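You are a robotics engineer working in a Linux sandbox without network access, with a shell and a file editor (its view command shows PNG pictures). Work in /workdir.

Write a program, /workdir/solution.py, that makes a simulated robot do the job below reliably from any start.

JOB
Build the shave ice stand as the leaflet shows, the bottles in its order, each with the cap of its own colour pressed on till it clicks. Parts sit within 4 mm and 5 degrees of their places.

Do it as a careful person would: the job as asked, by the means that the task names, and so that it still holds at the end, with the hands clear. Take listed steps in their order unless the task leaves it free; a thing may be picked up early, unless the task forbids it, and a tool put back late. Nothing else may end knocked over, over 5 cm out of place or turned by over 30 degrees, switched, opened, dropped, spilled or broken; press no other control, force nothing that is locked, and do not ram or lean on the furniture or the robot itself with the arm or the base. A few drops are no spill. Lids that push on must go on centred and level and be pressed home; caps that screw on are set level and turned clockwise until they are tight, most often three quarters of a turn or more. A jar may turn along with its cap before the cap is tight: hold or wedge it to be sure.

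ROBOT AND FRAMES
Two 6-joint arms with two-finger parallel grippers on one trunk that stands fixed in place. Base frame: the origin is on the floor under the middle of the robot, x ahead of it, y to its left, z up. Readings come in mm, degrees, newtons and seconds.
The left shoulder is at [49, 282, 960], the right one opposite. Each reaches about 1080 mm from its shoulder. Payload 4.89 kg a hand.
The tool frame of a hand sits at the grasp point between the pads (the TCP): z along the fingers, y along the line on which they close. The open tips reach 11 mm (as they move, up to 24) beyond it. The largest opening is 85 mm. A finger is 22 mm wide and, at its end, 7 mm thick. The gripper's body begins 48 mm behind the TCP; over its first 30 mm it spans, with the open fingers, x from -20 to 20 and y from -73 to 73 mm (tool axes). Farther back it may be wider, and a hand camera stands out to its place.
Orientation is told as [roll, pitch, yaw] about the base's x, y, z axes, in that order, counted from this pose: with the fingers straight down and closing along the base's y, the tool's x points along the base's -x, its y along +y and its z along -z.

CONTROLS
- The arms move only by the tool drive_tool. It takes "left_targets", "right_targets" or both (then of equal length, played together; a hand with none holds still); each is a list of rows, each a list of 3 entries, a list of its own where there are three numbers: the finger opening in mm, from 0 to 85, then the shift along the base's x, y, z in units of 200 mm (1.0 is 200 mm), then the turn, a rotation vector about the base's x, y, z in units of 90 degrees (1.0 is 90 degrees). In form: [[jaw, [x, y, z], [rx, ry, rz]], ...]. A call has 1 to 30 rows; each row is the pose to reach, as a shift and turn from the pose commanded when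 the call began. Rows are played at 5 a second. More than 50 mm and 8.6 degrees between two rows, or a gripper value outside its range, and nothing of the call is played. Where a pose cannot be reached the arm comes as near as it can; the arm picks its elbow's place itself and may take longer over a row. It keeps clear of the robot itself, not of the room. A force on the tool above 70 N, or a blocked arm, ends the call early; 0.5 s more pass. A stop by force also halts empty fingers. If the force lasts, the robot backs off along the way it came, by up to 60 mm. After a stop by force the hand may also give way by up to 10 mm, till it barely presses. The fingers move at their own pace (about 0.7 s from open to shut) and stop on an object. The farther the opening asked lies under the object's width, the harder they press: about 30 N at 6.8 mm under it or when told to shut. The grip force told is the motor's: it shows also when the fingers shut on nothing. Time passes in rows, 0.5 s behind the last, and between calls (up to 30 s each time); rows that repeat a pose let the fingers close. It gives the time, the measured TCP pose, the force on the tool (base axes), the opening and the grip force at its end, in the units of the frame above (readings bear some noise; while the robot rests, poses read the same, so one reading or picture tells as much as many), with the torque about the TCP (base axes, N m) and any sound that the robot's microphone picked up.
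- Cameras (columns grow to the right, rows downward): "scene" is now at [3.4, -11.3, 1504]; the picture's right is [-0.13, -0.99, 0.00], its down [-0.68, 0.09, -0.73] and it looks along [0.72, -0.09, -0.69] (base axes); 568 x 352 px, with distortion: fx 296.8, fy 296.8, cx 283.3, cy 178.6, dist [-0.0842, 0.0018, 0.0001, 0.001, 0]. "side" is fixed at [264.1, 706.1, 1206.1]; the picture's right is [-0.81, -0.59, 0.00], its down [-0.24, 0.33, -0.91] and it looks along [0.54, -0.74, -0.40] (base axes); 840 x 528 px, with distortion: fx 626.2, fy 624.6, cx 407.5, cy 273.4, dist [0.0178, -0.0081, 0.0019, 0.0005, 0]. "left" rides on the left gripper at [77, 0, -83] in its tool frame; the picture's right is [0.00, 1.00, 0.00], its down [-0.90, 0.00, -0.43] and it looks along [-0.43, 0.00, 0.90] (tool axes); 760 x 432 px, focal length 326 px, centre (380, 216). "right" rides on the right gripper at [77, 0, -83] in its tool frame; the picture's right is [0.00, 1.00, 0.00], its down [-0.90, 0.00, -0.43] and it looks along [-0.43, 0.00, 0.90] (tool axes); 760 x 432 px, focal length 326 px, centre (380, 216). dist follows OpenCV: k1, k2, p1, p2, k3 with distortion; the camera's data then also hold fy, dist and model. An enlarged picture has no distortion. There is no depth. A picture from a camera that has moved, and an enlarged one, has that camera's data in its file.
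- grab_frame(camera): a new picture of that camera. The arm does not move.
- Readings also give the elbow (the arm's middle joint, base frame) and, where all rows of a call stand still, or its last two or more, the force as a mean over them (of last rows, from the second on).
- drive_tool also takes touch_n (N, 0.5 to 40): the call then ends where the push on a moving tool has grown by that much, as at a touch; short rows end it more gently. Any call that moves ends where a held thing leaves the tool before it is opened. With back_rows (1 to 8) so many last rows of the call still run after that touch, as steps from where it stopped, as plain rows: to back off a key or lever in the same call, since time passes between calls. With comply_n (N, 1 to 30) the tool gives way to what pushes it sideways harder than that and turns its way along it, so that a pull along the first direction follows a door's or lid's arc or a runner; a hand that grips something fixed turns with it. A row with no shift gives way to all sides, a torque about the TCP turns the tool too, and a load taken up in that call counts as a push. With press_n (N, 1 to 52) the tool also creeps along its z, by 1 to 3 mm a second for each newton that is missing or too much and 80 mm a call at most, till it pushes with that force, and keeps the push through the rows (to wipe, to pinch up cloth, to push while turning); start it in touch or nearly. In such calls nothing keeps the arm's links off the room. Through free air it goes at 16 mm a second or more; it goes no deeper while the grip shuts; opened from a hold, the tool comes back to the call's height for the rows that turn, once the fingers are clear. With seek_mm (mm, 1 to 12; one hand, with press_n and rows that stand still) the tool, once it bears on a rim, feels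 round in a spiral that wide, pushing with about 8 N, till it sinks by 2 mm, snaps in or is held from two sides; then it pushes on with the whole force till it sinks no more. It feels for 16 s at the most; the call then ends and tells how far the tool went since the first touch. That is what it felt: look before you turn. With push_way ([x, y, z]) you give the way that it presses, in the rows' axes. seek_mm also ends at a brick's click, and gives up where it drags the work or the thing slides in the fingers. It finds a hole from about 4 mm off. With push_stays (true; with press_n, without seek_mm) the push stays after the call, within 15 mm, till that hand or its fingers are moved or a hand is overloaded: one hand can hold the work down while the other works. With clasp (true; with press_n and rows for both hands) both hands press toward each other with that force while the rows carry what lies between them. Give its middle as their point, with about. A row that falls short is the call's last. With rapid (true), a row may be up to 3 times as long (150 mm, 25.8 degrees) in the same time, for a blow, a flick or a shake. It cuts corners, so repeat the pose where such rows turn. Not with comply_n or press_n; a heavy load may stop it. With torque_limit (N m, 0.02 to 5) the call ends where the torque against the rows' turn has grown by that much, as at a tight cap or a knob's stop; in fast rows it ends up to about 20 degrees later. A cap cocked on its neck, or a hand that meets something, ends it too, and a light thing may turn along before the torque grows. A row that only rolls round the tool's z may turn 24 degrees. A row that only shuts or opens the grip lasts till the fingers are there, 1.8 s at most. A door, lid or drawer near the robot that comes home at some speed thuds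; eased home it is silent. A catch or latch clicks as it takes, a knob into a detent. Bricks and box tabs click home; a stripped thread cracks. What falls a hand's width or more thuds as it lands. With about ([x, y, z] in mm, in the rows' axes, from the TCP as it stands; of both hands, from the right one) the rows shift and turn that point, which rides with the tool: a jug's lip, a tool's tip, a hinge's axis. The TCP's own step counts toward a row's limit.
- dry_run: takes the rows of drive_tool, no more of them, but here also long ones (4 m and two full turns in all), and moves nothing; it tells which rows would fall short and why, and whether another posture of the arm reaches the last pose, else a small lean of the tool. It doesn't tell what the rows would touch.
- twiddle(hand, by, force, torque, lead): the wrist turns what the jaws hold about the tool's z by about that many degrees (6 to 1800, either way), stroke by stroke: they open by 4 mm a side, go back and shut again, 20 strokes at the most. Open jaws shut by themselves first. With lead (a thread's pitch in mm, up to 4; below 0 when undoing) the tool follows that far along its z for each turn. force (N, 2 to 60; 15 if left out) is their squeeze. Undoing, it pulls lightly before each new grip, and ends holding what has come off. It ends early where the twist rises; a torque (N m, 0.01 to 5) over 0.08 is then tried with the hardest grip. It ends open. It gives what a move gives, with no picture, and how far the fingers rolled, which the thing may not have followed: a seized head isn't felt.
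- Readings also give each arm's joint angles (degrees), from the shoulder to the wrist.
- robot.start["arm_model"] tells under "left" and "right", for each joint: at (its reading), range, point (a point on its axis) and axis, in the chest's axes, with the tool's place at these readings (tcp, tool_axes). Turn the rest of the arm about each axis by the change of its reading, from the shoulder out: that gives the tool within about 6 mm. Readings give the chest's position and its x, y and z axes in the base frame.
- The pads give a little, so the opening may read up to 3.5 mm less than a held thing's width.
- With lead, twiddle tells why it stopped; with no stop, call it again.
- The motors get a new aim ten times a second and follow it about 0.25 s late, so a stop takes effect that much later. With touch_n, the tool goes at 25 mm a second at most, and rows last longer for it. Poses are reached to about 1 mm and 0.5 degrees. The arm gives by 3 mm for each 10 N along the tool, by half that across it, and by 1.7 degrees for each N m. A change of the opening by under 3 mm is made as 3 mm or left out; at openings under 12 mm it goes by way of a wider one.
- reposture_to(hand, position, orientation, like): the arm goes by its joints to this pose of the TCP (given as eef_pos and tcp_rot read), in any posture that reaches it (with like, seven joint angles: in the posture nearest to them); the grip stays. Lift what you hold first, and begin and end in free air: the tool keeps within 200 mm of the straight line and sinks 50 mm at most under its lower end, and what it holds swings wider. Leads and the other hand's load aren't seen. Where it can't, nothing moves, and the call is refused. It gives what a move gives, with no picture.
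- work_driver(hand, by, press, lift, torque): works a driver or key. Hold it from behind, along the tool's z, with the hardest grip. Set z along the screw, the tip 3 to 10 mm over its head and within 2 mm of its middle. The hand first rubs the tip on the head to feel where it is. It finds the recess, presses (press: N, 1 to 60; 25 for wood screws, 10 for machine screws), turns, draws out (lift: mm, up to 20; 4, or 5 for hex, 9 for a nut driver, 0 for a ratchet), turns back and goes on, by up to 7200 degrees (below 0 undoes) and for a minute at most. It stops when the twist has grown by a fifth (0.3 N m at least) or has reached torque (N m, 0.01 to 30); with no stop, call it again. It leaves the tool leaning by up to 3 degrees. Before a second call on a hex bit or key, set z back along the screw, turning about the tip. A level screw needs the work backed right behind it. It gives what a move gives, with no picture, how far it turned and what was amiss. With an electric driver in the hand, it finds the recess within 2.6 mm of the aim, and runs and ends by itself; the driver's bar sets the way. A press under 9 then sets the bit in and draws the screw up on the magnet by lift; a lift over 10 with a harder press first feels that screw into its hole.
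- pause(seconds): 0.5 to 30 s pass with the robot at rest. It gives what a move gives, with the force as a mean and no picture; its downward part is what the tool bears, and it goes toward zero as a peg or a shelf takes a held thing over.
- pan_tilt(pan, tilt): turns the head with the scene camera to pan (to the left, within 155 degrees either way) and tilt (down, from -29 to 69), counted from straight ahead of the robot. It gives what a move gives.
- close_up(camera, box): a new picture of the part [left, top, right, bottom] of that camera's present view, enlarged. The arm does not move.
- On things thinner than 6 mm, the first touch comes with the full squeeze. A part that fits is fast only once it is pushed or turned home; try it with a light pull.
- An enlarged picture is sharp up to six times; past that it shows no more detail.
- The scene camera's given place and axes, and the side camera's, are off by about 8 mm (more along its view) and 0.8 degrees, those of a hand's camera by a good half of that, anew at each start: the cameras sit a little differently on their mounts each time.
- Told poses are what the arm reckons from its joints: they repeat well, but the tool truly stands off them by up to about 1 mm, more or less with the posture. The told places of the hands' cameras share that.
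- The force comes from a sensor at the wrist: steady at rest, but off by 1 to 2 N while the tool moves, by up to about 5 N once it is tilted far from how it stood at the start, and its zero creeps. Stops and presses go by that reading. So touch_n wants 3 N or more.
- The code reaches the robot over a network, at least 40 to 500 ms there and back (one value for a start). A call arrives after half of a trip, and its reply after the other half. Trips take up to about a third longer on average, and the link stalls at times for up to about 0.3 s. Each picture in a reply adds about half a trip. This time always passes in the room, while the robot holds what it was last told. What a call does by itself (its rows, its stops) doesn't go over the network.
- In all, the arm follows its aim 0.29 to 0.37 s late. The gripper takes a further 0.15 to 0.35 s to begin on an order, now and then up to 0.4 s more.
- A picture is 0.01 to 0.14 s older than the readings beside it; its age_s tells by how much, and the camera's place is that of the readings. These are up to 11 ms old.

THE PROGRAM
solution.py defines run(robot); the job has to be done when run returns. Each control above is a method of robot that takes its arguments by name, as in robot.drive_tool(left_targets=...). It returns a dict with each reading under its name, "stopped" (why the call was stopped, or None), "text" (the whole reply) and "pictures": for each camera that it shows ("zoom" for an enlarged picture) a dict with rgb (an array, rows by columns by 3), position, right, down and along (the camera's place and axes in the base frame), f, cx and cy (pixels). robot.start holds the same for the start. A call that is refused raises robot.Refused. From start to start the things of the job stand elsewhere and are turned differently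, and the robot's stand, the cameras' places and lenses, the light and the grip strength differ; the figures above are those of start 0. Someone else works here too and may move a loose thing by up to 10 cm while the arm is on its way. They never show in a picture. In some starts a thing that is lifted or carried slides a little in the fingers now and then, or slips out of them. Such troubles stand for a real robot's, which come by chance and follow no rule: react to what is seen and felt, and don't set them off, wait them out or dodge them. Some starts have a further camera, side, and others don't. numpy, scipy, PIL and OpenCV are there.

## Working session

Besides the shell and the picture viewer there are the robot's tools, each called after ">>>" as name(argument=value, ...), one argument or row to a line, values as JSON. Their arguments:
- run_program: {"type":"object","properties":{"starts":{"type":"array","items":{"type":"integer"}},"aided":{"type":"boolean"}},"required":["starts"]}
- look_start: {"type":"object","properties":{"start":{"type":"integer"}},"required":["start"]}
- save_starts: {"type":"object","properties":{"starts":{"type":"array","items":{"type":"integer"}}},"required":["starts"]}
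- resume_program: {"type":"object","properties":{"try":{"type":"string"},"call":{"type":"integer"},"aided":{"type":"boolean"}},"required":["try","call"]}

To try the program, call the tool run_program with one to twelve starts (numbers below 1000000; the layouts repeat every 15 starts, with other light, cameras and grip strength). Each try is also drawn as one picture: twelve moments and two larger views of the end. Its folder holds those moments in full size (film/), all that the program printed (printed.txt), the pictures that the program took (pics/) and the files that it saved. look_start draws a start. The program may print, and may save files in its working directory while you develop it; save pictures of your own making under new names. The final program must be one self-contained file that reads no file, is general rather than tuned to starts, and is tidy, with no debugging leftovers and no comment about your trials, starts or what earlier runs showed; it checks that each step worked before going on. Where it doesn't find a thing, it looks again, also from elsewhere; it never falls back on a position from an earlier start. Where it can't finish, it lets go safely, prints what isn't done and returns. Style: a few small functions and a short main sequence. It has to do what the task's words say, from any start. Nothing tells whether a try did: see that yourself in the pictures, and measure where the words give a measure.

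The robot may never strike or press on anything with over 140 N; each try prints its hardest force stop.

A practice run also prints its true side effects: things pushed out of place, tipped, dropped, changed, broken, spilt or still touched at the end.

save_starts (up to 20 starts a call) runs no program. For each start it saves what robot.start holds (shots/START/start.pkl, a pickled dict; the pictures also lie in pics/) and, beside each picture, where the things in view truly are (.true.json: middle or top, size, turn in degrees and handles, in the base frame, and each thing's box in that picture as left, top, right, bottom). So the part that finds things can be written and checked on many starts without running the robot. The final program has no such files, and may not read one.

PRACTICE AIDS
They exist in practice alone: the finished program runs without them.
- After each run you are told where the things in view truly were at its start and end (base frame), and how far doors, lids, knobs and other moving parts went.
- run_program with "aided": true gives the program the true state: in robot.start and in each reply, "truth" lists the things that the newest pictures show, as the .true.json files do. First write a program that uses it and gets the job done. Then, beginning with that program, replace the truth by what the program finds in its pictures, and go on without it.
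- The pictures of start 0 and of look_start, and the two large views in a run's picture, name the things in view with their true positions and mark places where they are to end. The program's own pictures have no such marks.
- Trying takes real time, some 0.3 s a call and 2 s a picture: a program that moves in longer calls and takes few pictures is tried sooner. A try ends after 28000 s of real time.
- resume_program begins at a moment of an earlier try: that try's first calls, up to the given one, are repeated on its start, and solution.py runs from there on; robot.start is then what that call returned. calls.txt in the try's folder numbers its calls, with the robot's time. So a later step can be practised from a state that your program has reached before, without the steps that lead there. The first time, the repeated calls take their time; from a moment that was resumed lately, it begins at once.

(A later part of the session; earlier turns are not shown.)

```bash
cd /workdir; cat > solution.py <<'E'
import numpy as np
def run(robot):
    p = robot.start['pictures']['scene']
    r = robot.close_up(camera='scene', box=[205,62,335,160])
    print({k:(v if k!='pictures' else {c:{a:(b if a!='rgb' else b.shape) for a,b in q.items()} for c,q in v.items()}) for k,v in r.items()})
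    r = robot.close_up(camera='scene', box=[215,70,275,120])
    r = robot.close_up(camera='scene', box=[265,70,325,120])
    r = robot.close_up(camera='scene', box=[215,105,275,155])
    r = robot.close_up(camera='scene', box=[265,105,325,155])
    r = robot.close_up(camera='scene', box=[125,110,290,230])
    r = robot.close_up(camera='scene', box=[270,105,435,225])
    r = robot.close_up(camera='side', box=[180,100,440,300])
    r = robot.close_up(camera='side', box=[430,130,620,320])
    r = robot.close_up(camera='side', box=[190,310,390,490])
    r = robot.grab_frame(camera='left')
    print({k:(v if k!='pictures' else {c:{a:(b if a!='rgb' else b.shape) for a,b in q.items()} for c,q in v.items()}) for k,v in r.items()})
    r = robot.drive_tool(left_targets=[[85,[0,0,0.1],[0,0,0]]])
    print({k:(v if k!='pictures' else {c:{a:(b if a!='rgb' else b.shape) for a,b in q.items()} for c,q in v.items()}) for k,v in r.items()})
    r = robot.dry_run(left_targets=[[85,[3,0,0.1],[0,0,0]]])
    print(r)
    print([a for a in dir(robot) if not a.startswith('_')])
E
```

```text
(no output)
```

>>> run_program(
  starts=[0],
  aided=true,
)

```text
start 0: the program ran to its end; ended at 9 s after 13 calls; force stops 0; side effects: none; picture: runs/002_start0/film.png
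truly, at the start (base frame, mm): stand base middle [865.0, -100.0, 752.0], turned -90.0 degrees; five-hole rail middle [675.0, 109.0, 745.0], turned -87.0 degrees; three-hole rail middle [680.0, -300.0, 745.0], turned -91.0 degrees; surfboard sign middle [902.0, -405.0, 833.0], turned -53.0 degrees; stepped end block middle [626.0, -214.0, 769.0], turned 0.0 degrees; stepped end block middle [767.0, -365.0, 769.0], turned -160.0 degrees; cherry bottle middle [1084.0, 167.0, 795.0], turned 2.0 degrees; mango bottle middle [919.0, 155.0, 795.0], turned -41.0 degrees; lemon bottle middle [1039.0, 249.0, 795.0], turned 147.0 degrees; lime bottle middle [776.0, 327.0, 795.0], turned -98.0 degrees; coconut bottle middle [969.0, 377.0, 795.0], turned -73.0 degrees; shave ice cup middle [738.0, -557.0, 770.0], turned 23.0 degrees; shave ice cup middle [891.0, -550.0, 770.0], turned 109.0 degrees; shave ice cup middle [1124.0, -377.0, 770.0], turned -76.0 degrees; nozzle cap middle [841.0, 194.0, 750.0], turned 178.0 degrees; nozzle cap middle [759.0, 150.0, 750.0], turned 93.0 degrees
truly, at the end (base frame, mm): stand base middle [865.0, -100.0, 752.0], turned -90.0 degrees; five-hole rail middle [675.0, 109.0, 745.0], turned -87.0 degrees; three-hole rail middle [680.0, -300.0, 745.0], turned -91.0 degrees; surfboard sign middle [902.0, -405.0, 833.0], turned -53.0 degrees; stepped end block middle [626.0, -214.0, 769.0], turned 0.0 degrees; stepped end block middle [767.0, -365.0, 769.0], turned -160.0 degrees; cherry bottle middle [1084.0, 167.0, 795.0], turned 2.0 degrees; mango bottle middle [919.0, 155.0, 795.0], turned -41.0 degrees; lemon bottle middle [1039.0, 249.0, 795.0], turned 147.0 degrees; lime bottle middle [776.0, 327.0, 795.0], turned -98.0 degrees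; coconut bottle middle [969.0, 377.0, 795.0], turned -73.0 degrees; shave ice cup middle [738.0, -557.0, 770.0], turned 23.0 degrees; shave ice cup middle [891.0, -550.0, 770.0], turned 109.0 degrees; shave ice cup middle [1124.0, -377.0, 770.0], turned -76.0 degrees; nozzle cap middle [841.0, 194.0, 750.0], turned 178.0 degrees; nozzle cap middle [759.0, 150.0, 750.0], turned 93.0 degrees
 1 (row 1: joint 3 at its end (1 is at the shoulder); short by 379.0 mm and 0.0 degrees; no clear posture reaches the last pose from here)', 'truth': [{'name': 'stand base', 'centre': [865.0, -100.0, 752.0], 'size': [360.0, 190.0, 25.0], 'yaw': -90.0, 'tilt': 0, 'foot_top_z': [740.0, 765.0]}, {'name': 'five-hole rail', 'centre': [675.0, 109.0, 745.0], 'size': [348.0, 54.0, 10.0], 'yaw': -87.0, 'tilt': 0, 'foot_top_z': [740.0, 750.0]}, {'name': 'three-hole rail', 'centre': [680.0, -300.0, 745.0], 'size': [348.0, 54.0, 10.0], 'yaw': -91.0, 'tilt': 0, 'foot_top_z': [740.0, 750.0]}, {'name': 'surfboard sign', 'centre': [902.0, -405.0, 833.0], 'size': [130.0, 26.0, 186.0], 'yaw': -53.0, 'tilt': 0, 'foot_top_z': [740.0, 926.0]}, {'name': 'stepped end block', 'centre': [626.0, -214.0, 769.0], 'size': [18.0, 136.0, 59.0], 'yaw': 0.0, 'tilt': 0, 'foot_top_z': [740.0, 799.0]}, {'name': 'stepped end block', 'centre': [767.0, -365.0, 769.0], 'size': [18.0, 136.0, 59.0], 'yaw': -160.0, 'tilt': 0, 'foot_top_z': [740.0, 799.0]}, {'name': 'cherry bottle', 'centre': [1084.0, 167.0, 795.0], 'size': [38.0, 38.0, 111.0], 'yaw': 2.0, 'tilt': 0, 'foot_top_z': [740.0, 851.0]}, {'name': 'mango bottle', 'centre': [919.0, 155.0, 795.0], 'size': [38.0, 38.0, 111.0], 'yaw': -41.0, 'tilt': 0, 'foot_top_z': [740.0, 851.0]}, {'name': 'lemon bottle', 'centre': [1039.0, 249.0, 795.0], 'size': [38.0, 38.0, 111.0], 'yaw':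 147.0, 'tilt': 0, 'foot_top_z': [740.0, 851.0]}, {'name': 'lime bottle', 'centre': [776.0, 327.0, 795.0], 'size': [38.0, 38.0, 111.0], 'yaw': -98.0, 'tilt': 0, 'foot_top_z': [740.0, 851.0]}, {'name': 'coconut bottle', 'centre': [969.0, 377.0, 795.0], 'size': [38.0, 38.0, 111.0], 'yaw': -73.0, 'tilt': 0, 'foot_top_z': [740.0, 851.0]}, {'name': 'shave ice cup', 'centre': [738.0, -557.0, 770.0], 'size': [58.0, 58.0, 59.0], 'yaw': 23.0, 'tilt': 0, 'foot_top_z': [740.0, 799.0]}, {'name': 'shave ice cup', 'centre': [891.0, -550.0, 770.0], 'size': [58.0, 58.0, 59.0], 'yaw': 109.0, 'tilt': 0, 'foot_top_z': [740.0, 799.0]}, {'name': 'shave ice cup', 'centre': [1124.0, -377.0, 770.0], 'size': [58.0, 58.0, 59.0], 'yaw': -76.0, 'tilt': 0, 'foot_top_z': [740.0, 799.0]}, {'name': 'nozzle cap', 'centre': [841.0, 194.0, 750.0], 'size': [26.0, 26.0, 40.0], 'yaw': 178.0, 'tilt': 114, 'foot_top_z': [728.0, 772.0]}, {'name': 'nozzle cap', 'centre': [759.0, 150.0, 750.0], 'size': [26.0, 26.0, 40.0], 'yaw': 93.0, 'tilt': 114, 'foot_top_z': [728.0, 772.0]}], 'pictures': {}}
['Refused', 'start']
```

```bash
cd /workdir; ls -R runs | head -60; cat runs/002_start0/calls.txt; python3 - <<'E'
import re
t=open('runs/002_start0/printed.txt').read()
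t=re.sub(r"'truth': \[\{.*?\}\]","TRUTH",t)
print(t)
E
```

```text
runs:
002_start0

runs/002_start0:
calls.txt
film
film.png
pics
printed.txt
solution.py

runs/002_start0/film:
00_0s.png
01_0s.png
02_0s.png
03_5s.png
04_5s.png
05_5s.png
06_5s.png
07_5s.png
08_5s.png
09_9s.png
10_9s.png
11_9s.png

runs/002_start0/pics:
000_left.json
000_left.png
000_right.json
000_right.png
000_scene.json
000_scene.png
000_side.json
000_side.png
001_zoom.json
001_zoom.png
002_zoom.json
002_zoom.png
003_zoom.json
003_zoom.png
004_zoom.json
004_zoom.png
005_zoom.json
005_zoom.png
006_zoom.json
006_zoom.png
007_zoom.json
007_zoom.png
008_zoom.json
008_zoom.png
009_zoom.json
009_zoom.png
011_zoom.json
011_zoom.png
012_left.json
012_left.png
1 0.3 s close_up
2 0.9 s close_up
3 1.5 s close_up
4 2.1 s close_up
5 2.7 s close_up
6 3.4 s close_up
7 4.0 s close_up
8 4.7 s close_up
9 5.3 s close_up
10 5.9 s close_up
11 6.6 s grab_frame
12 8.1 s drive_tool
13 8.6 s dry_run
{'stopped': None, 'text': '3.50 times; it has an f, cx and cy of its own', '3.50 times; it has an f, cx and cy of its own': '', TRUTH, 'pictures': {'zoom': {'position': array([   3.4,  -11.3, 1504. ]), 'right': array([-0.1258, -0.9921,  0.    ]), 'down': array([-0.6825,  0.0866, -0.7257]), 'along': array([ 0.7199, -0.0913, -0.688 ]), 'f': 1037.7, 'cx': 331.8, 'cy': 416.1, 'age_s': 0.028, 'rgb': (351, 568, 3)}}}
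{'stopped': None, 'text': 'taken', 'taken': '', TRUTH, 'pictures': {'left': {'position': array([ 583.9,  238.1, 1141.1]), 'right': array([5.e-04, 1.e+00, 2.e-04]), 'down': array([ 9.028e-01, -5.000e-04,  4.300e-01]), 'along': array([ 4.300e-01, -1.000e-04, -9.028e-01]), 'f': 325.6, 'cx': 380.0, 'cy': 216.0, 'age_s': 0.025, 'rgb': (432, 760, 3)}}}
{'stopped': None, 'text': "clock: 8.1\nleft_eef_pos: [660.4, 238.3, 1077.5]\nleft_tcp_rot: [0.0, 0.0, 0.0]\nleft_contact_force: [0.5, -0.1, -0.3]\nleft_wrist_torque: [0.04, 0.07, -0.03]\nleft_width: 85.2\nleft_grasp_force: 0.1\nleft_joint angles: [4.5, 16.9, 0.0, 80.0, 96.9, 90.0, 4.5]\nleft_elbow: [182.0, 402.9, 1367.0]\nright_eef_pos: [528.1, -338.1, 1029.7]\nright_tcp_rot: [0.0, 0.1, -0.1]\nright_contact_force: [0.2, -0.3, -0.3]\nright_wrist_torque: [0.04, 0.02, 0.01]\nright_width: 85.2\nright_grasp_force: 0.0\nright_joint angles: [-6.5, -2.6, 0.0, 109.3, 106.6, 90.0, -6.4]\nright_elbow: [42.0, -411.0, 1385.0]\nleft joints allow a turn about the tool's z of: [180.0, -170.0]\nchest position: [0.1, 0.0, 960.0]\nchest axes: [[1.0, 0.0, 0.0], [0.0, 1.0, 0.0], [0.0, 0.0, 1.0]]\nhead pan, tilt: [-7.2, 43.5]", 'clock': 8.1, 'left_eef_pos': [660.4, 238.3, 1077.5], 'left_tcp_rot': [0.0, 0.0, 0.0], 'left_contact_force': [0.5, -0.1, -0.3], 'left_wrist_torque': [0.04, 0.07, -0.03], 'left_width': 85.2, 'left_grasp_force': 0.1, 'left_joint angles': [4.5, 16.9, 0.0, 80.0, 96.9, 90.0, 4.5], 'left_elbow': [182.0, 402.9, 1367.0], 'right_eef_pos': [528.1, -338.1, 1029.7], 'right_tcp_rot': [0.0, 0.1, -0.1], 'right_contact_force': [0.2, -0.3, -0.3], 'right_wrist_torque': [0.04, 0.02, 0.01], 'right_width': 85.2, 'right_grasp_force': 0.0, 'right_joint angles': [-6.5, -2.6, 0.0, 109.3, 106.6, 90.0, -6.4], 'right_elbow': [42.0, -411.0, 1385.0], "left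 joints allow a turn about the tool's z of": [180.0, -170.0], 'chest position': [0.1, 0.0, 960.0], 'chest axes': [[1.0, 0.0, 0.0], [0.0, 1.0, 0.0], [0.0, 0.0, 1.0]], 'head pan, tilt': [-7.2, 43.5], TRUTH, 'pictures': {}}
{'stopped': None, 'text': 'left hand would fall short: row 1 (row 1: joint 3 at its end (1 is at the shoulder); short by 379.0 mm and 0.0 degrees; no clear posture reaches the last pose from here)', 'left hand would fall short': 'row 1 (row 1: joint 3 at its end (1 is at the shoulder); short by 379.0 mm and 0.0 degrees; no clear posture reaches the last pose from here)', TRUTH, 'pictures': {}}
['Refused', 'start']
```

```bash
cd /workdir; cat > mont.py <<'E'
import sys
from PIL import Image, ImageDraw
def mont(files,out,cols=2,scale=1.0,label=True):
    ims=[Image.open(f).convert('RGB') for f in files]
    ims=[i.resize((int(i.width*scale),int(i.height*scale)),Image.LANCZOS) for i in ims]
    w=max(i.width for i in ims);h=max(i.height for i in ims)
    W=Image.new('RGB',(w*cols,h*((len(ims)+cols-1)//cols)))
    for k,i in enumerate(ims):
        if label: ImageDraw.Draw(i).text((3,3),files[k].split('/')[-1],fill=(255,255,0))
        W.paste(i,((k%cols)*w,(k//cols)*h))
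    W.save(out)
if __name__=='__main__':
    mont(sys.argv[4:],sys.argv[1],int(sys.argv[2]),float(sys.argv[3]))
E
P=runs/002_start0/pics; python3 mont.py v/a.png 2 1.5 $P/001_zoom.png $P/002_zoom.png $P/003_zoom.png $P/004_zoom.png $P/005_zoom.png $P/006_zoom.png;  python3 mont.py v/b.png 2 1 $P/007_zoom.png $P/008_zoom.png $P/009_zoom.png $P/011_zoom.png
```

```text
(no output)
```

View /workdir/v/a.png

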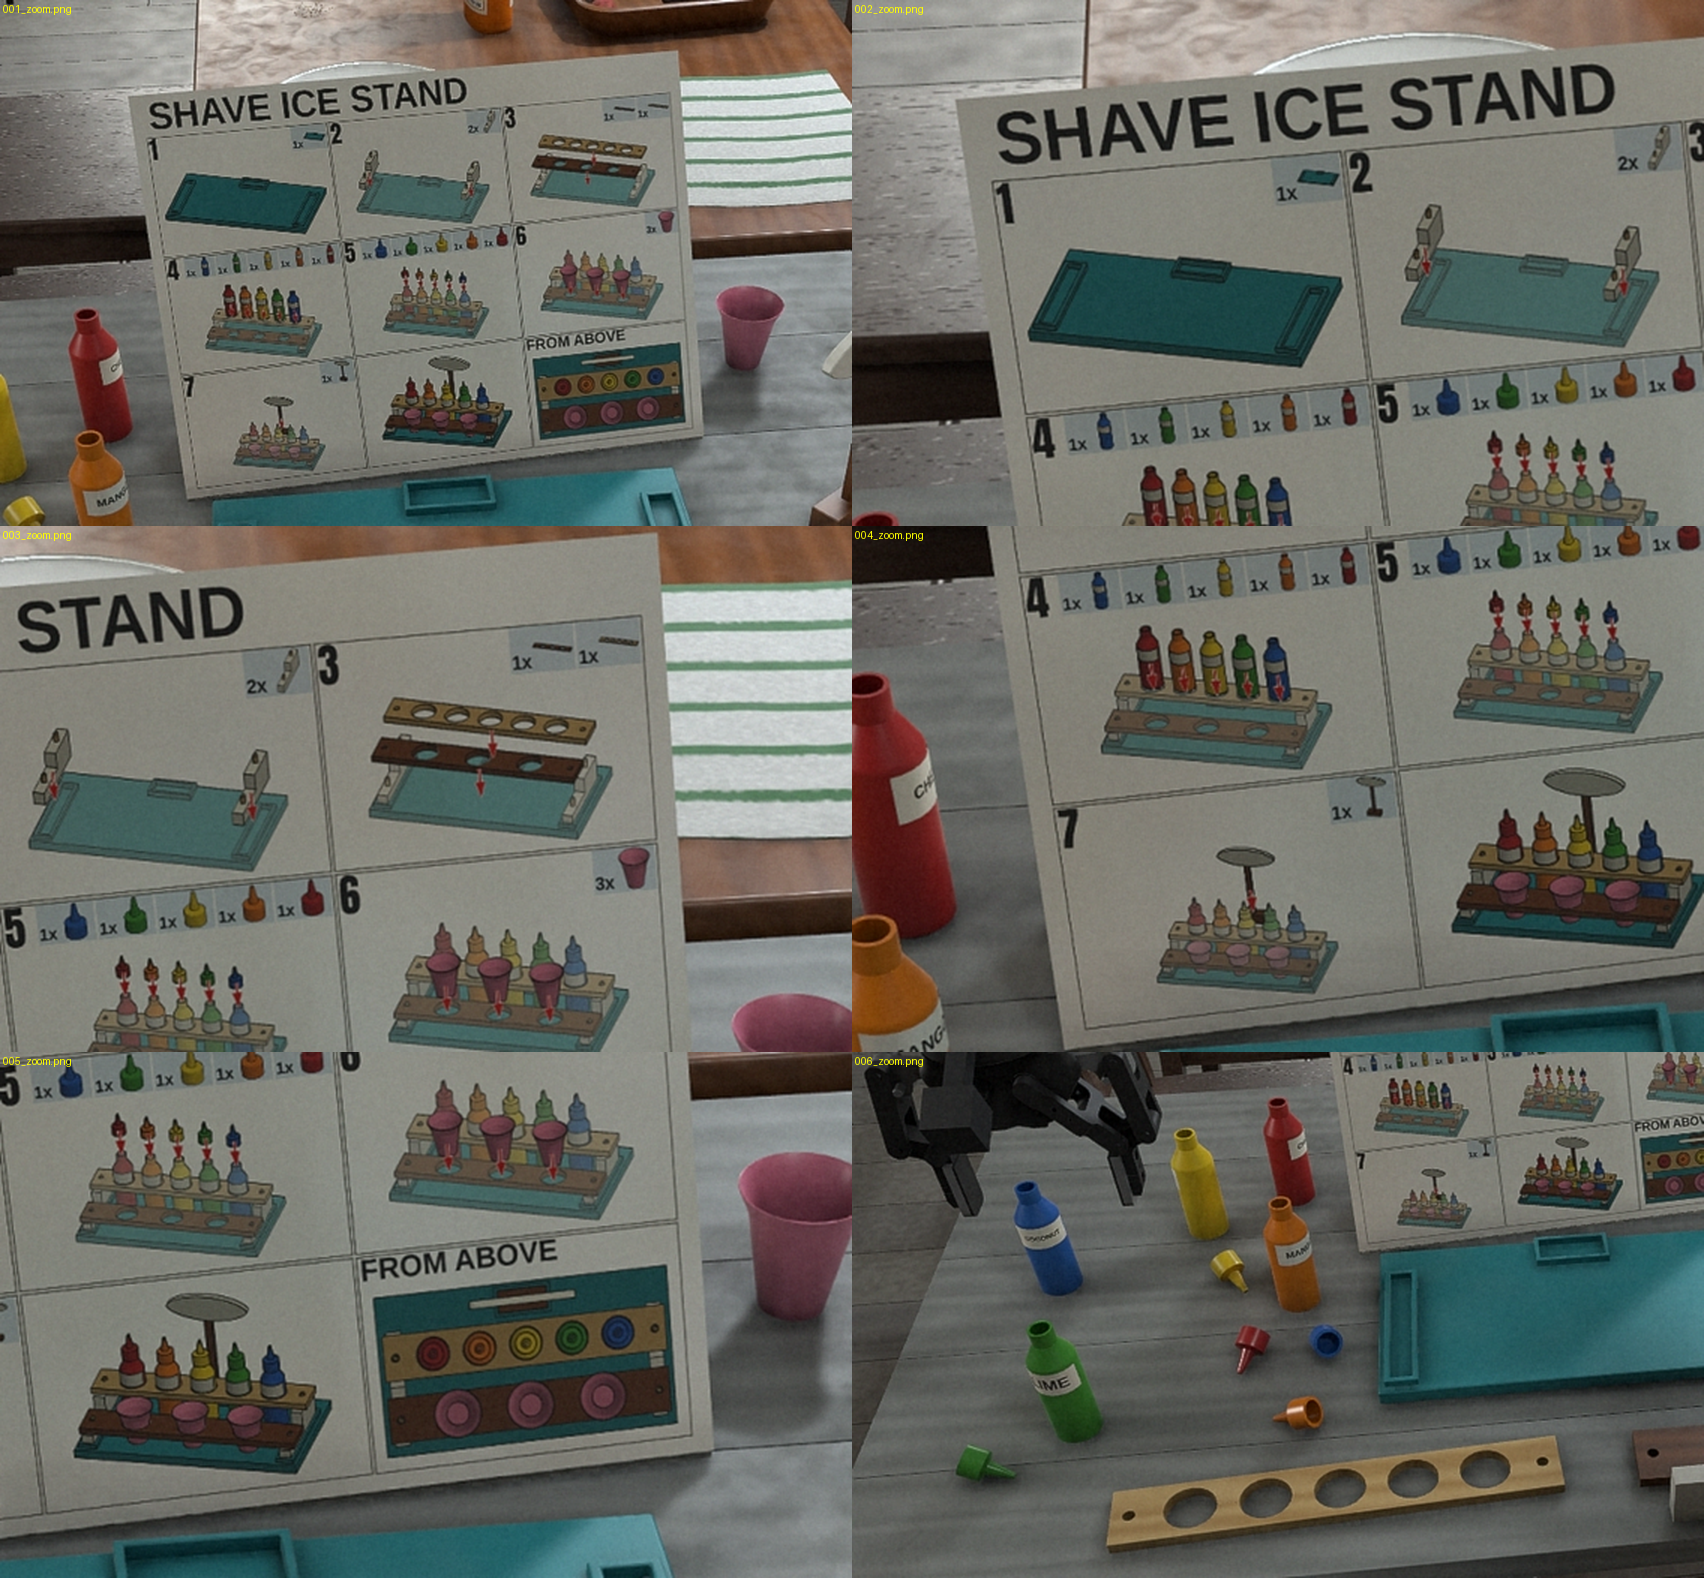

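View /workdir/v/b.png

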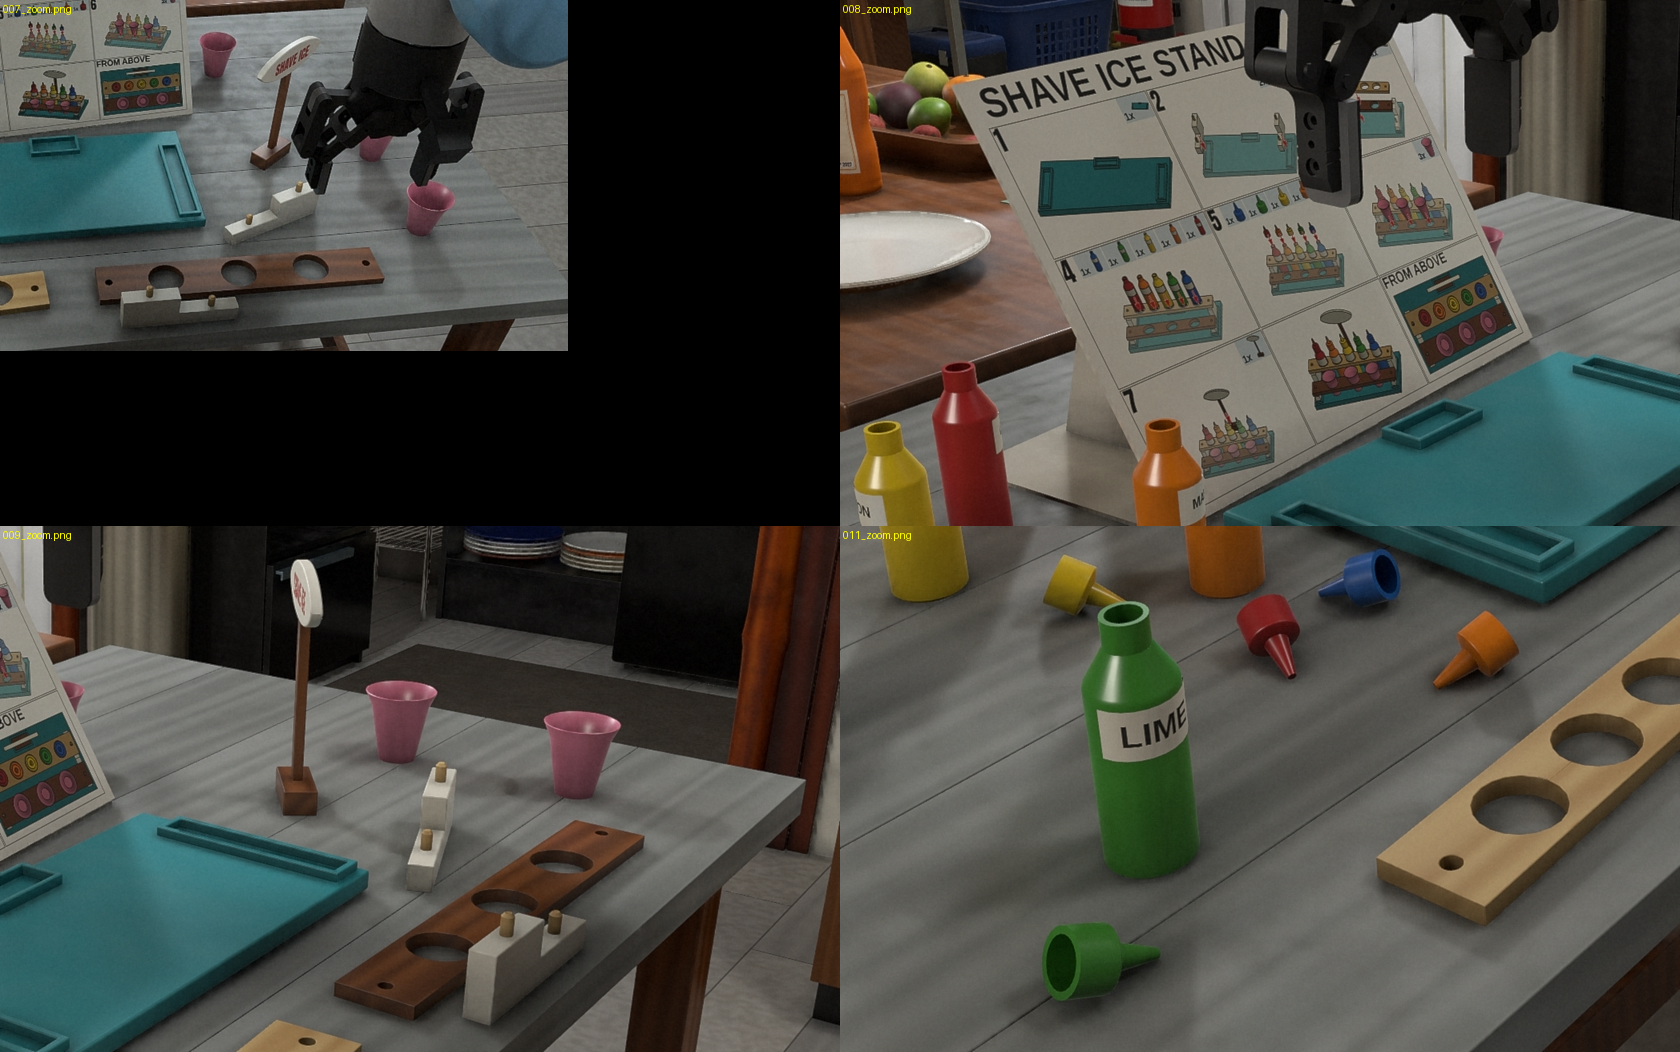

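```bash
cd /workdir; cat > kin.py <<'E'
import numpy as np
from scipy.spatial.transform import Rotation as Rot
UP=np.array([0,0,1.])
DOWN=np.diag([-1.,1,-1])
SIDE={'left':1,'right':-1}
def pose(p,R=np.eye(3)):
    T=np.eye(4);T[:3,:3]=R;T[:3,3]=p;return T
def turn(axis,deg):
    return Rot.from_rotvec(np.radians(deg)*np.asarray(axis,float)).as_matrix()
def fk(hand,q):
    s=SIDE[hand];q=np.radians(q);psi=-s*q[0]
    f=np.array([np.cos(psi),np.sin(psi),0]);n=np.cross(UP,f)
    ph=q[1]+q[2]-q[3]
    v=f*np.cos(ph)-UP*np.sin(ph);w=-UP*np.cos(ph)-f*np.sin(ph)
    d=s*(q[4]-np.pi/2);z=w*np.cos(d)+n*np.sin(d)
    x0=-v;y0=np.cross(z,x0);a=-s*q[5]
    x=x0*np.cos(a)+y0*np.sin(a)
    p=np.array([60,s*420,960])+425*(f*np.sin(q[1])+UP*np.cos(q[1]))+392*(f*np.sin(q[1]+q[2])+UP*np.cos(q[1]+q[2]))-s*134*n+100*v+242*z
    return pose(p,np.stack([x,np.cross(z,x),z],1))
def ik(hand,T):
    s=SIDE[hand];x,z=T[:3,0],T[:3,2]
    W=T[:3,3]-242*z-[60,s*420,960]
    psi=np.arctan2(W[1],W[0])+np.arcsin(s*134/np.hypot(W[0],W[1]))
    f=np.array([np.cos(psi),np.sin(psi),0]);n=np.cross(UP,f)
    d=np.arcsin(z@n);ph=np.arctan2(-z@f,-z[2])
    v=f*np.cos(ph)-UP*np.sin(ph)
    a,b=W@f-100*np.cos(ph),W[2]+100*np.sin(ph)
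    c=(a*a+b*b-425**2-392**2)/(2*425*392)
    q3=np.arccos(c) if abs(c)<1 else np.nan
    q2=np.arctan2(a,b)-np.arctan2(392*np.sin(q3),425+392*np.cos(q3))
    r=np.arctan2(x@np.cross(z,-v),x@-v)
    return np.degrees([-s*psi,q2,q3,q2+q3-ph,np.pi/2+s*d,-s*r])
def told(r,hand):
    return pose(r[hand+'_eef_pos'],Rot.from_euler('xyz',r[hand+'_tcp_rot'],degrees=True).as_matrix()@DOWN)
def tool(p,heading=0,tilt=0,spin=0):
    return pose(p,turn(UP,heading)@turn([0,1,0],-tilt)@turn(UP,spin)@DOWN)
class Arm:
    def __init__(s,robot,hand):
        s.robot,s.hand=robot,hand;s.r=robot.start;s.cmd=told(s.r,hand);s.jaw=85
    def rows(s,Ts,jaw=None,**kw):
        if jaw is not None:s.jaw=jaw
        for i in range(0,len(Ts),30):
            rows=[[float(s.jaw),((T[:3,3]-s.cmd[:3,3])/200).tolist(),(Rot.from_matrix(T[:3,:3]@s.cmd[:3,:3].T).as_rotvec()/(np.pi/2)).tolist()] for T in Ts[i:i+14 if False else i+30]]
            s.r=s.robot.drive_tool(**{s.hand+'_targets':rows},**kw)
            s.cmd=Ts[i:i+30][-1]
            if s.r['stopped']:
                print('STOP',s.r['stopped']);s.cmd=told(s.r,s.hand);break
        return s.r
    def line(s,T,jaw=None,step=35,**kw):
        A=s.cmd;rv=Rot.from_matrix(T[:3,:3]@A[:3,:3].T).as_rotvec()
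        n=int(max(np.linalg.norm(T[:3,3]-A[:3,3])/step,np.degrees(np.linalg.norm(rv))/7,0))+1
        Ts=[pose(A[:3,3]+(T[:3,3]-A[:3,3])*k/n,Rot.from_rotvec(rv*k/n).as_matrix()@A[:3,:3]) for k in range(1,n+1)]
        for i in range(0,n,20):
            r=s.rows(Ts[i:i+20]+([T] if i+20>=n else []),jaw,**kw)
            if r['stopped']:break
        return r
    def go(s,T,jaw=None):
        a,b=ik(s.hand,s.cmd),ik(s.hand,T)
        assert np.isfinite(b).all(),T
        n=int(max(np.abs(a-b).max()/3.5,np.linalg.norm(T[:3,3]-s.cmd[:3,3])/30))+1
        Ts=[fk(s.hand,a+(b-a)*k/n) for k in range(1,n+1)]
        for i in range(0,n,20):
            r=s.rows(Ts[i:i+20]+([T] if i+20>=n else []),jaw)
            if r['stopped']:break
        return r
E
python3 - <<'E'
from kin import *
import pickle
for s in range(15):
    st=pickle.load(open(f'shots/{s}/start.pkl','rb'))
    for h in SIDE:
        q=np.array(st['arm_model'][h]['at'])[[0,1,3,4,5,6]]
        T=told(st,h)
        print(s,h,np.round(fk(h,q)[:3,3]-T[:3,3],2),np.round(ik(h,T)-q,2), st['arm_model'][h]['point'][0])
E
cat kin.py > solution.py; cat >> solution.py <<'E'
def run(robot):
    L,R=Arm(robot,'left'),Arm(robot,'right')
    L.go(tool([400,560,1100]));R.go(tool([400,-560,1100]))
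    def box(p,half):
        c=robot.grab_frame(camera='scene')['pictures']['scene'] if p is None else cam
        d=np.array(p)-c['position'];u=c['cx']+c['f']*(d@c['right'])/(d@c['along']);v=c['cy']+c['f']*(d@c['down'])/(d@c['along'])
        w=half*c['f']/(d@c['along'])
        return [int(u-w),int(v-w*.62),int(u+w),int(v+w*.62)]
    cam=robot.grab_frame(camera='scene')['pictures']['scene']
    robot.close_up(camera='scene',box=box([1030,-100,840],270))
    robot.close_up(camera='scene',box=box([830,200,760],350))
    robot.close_up(camera='scene',box=box([830,-380,760],350))
E
```

```text
0 left [0.06 0.06 0.04] [ 0.   -0.    0.   -0.01 -0.01  0.03] [60.0, 420.0, 0.0]
0 right [ 0.06 -0.04  0.01] [ 0.03  0.02 -0.03 -0.05  0.05  0.05] [60.0, -420.0, 0.0]
1 left [-0.48  0.09  0.18] [ 0.07  0.07 -0.02  0.05  0.01  0.  ] [60.0, 420.0, 0.0]
1 right [ 0.22  0.36 -0.04] [-0.03 -0.03  0.04 -0.01  0.01 -0.04] [60.0, -420.0, 0.0]
2 left [-0.13 -0.01  0.03] [-0.    0.02 -0.01  0.    0.   -0.03] [60.0, 420.0, 0.0]
2 right [0.21 0.16 0.2 ] [-0.01 -0.02  0.05  0.03  0.03 -0.05] [60.0, -420.0, 0.0]
3 left [-0.17  0.17 -0.04] [ 0.06  0.01 -0.    0.02  0.03  0.08] [60.0, 420.0, 0.0]
3 right [0.   0.3  0.22] [-0.02 -0.01  0.04  0.04  0.02  0.04] [60.0, -420.0, 0.0]
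4 left [-0.03  0.26  0.22] [ 0.05  0.02  0.01  0.04  0.04 -0.02] [60.0, 420.0, 0.0]
4 right [-0.09  0.14 -0.21] [ 0.01  0.02 -0.07 -0.07  0.05 -0.  ] [60.0, -420.0, 0.0]
5 left [0.03 0.19 0.13] [ 0.03  0.01  0.01  0.04  0.04 -0.01] [60.0, 420.0, 0.0]
5 right [ 0.05  0.18 -0.1 ] [-0.04 -0.03  0.02  0.   -0.04 -0.04] [60.0, -420.0, 0.0]
6 left [ 0.04  0.14 -0.01] [ 0.02  0.03 -0.05 -0.06  0.03  0.01] [60.0, 420.0, 0.0]
6 right [ 0.03  0.11 -0.07] [-0.03 -0.01  0.   -0.01 -0.04 -0.04] [60.0, -420.0, 0.0]
7 left [ 0.08 -0.14  0.01] [-0.01 -0.02  0.04  0.02  0.   -0.  ] [60.0, 420.0, 0.0]
7 right [-0.12 -0.15 -0.09] [ 0.01  0.03 -0.06 -0.06 -0.01  0.  ] [60.0, -420.0, 0.0]
8 left [ 0.05 -0.04  0.09] [-0.02 -0.01  0.03  0.02 -0.05  0.01] [60.0, 420.0, 0.0]
8 right [ 0.19  0.08 -0.01] [-0.01 -0.03  0.04  0.01  0.    0.02] [60.0, -420.0, 0.0]
9 left [ 0.19  0.19 -0.08] [ 0.   -0.02  0.01 -0.02 -0.05 -0.04] [60.0, 420.0, 0.0]
9 right [ 0.07 -0.07  0.03] [ 0.   -0.    0.   -0.01 -0.01 -0.02] [60.0, -420.0, 0.0]
10 left [-0.23  0.16  0.03] [ 0.05  0.06 -0.04 -0.04  0.01  0.04] [60.0, 420.0, 0.0]
10 right [0.19 0.18 0.22] [-0.02 -0.04  0.09  0.08  0.01 -0.04] [60.0, -420.0, 0.0]
11 left [-0.18  0.05  0.09] [ 0.01  0.03 -0.01 -0.   -0.02  0.03] [60.0, 420.0, 0.0]
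11 right [0.04 0.28 0.32] [-0.04  0.01  0.04  0.03 -0.02 -0.05] [60.0, -420.0, 0.0]
12 left [-0.18  0.21 -0.27] [ 0.06 -0.01 -0.02  0.01  0.03  0.03] [60.0, 420.0, 0.0]
12 right [0.19 0.09 0.22] [-0.02 -0.02  0.06  0.04 -0.02  0.05] [60.0, -420.0, 0.0]
13 left [0.13 0.   0.  ] [-0.02  0.   -0.01 -0.05 -0.01 -0.04] [60.0, 420.0, 0.0]
13 right [-0.13 -0.11  0.05] [ 0.01  0.    0.01  0.05 -0.01  0.01] [60.0, -420.0, 0.0]
14 left [-0.11  0.27  0.  ] [ 0.04  0.05 -0.06 -0.04  0.03  0.06] [60.0, 420.0, 0.0]
14 right [ 0.07  0.27 -0.21] [-0.02 -0.02 -0.02 -0.05  0.01  0.01] [60.0, -420.0, 0.0]
```

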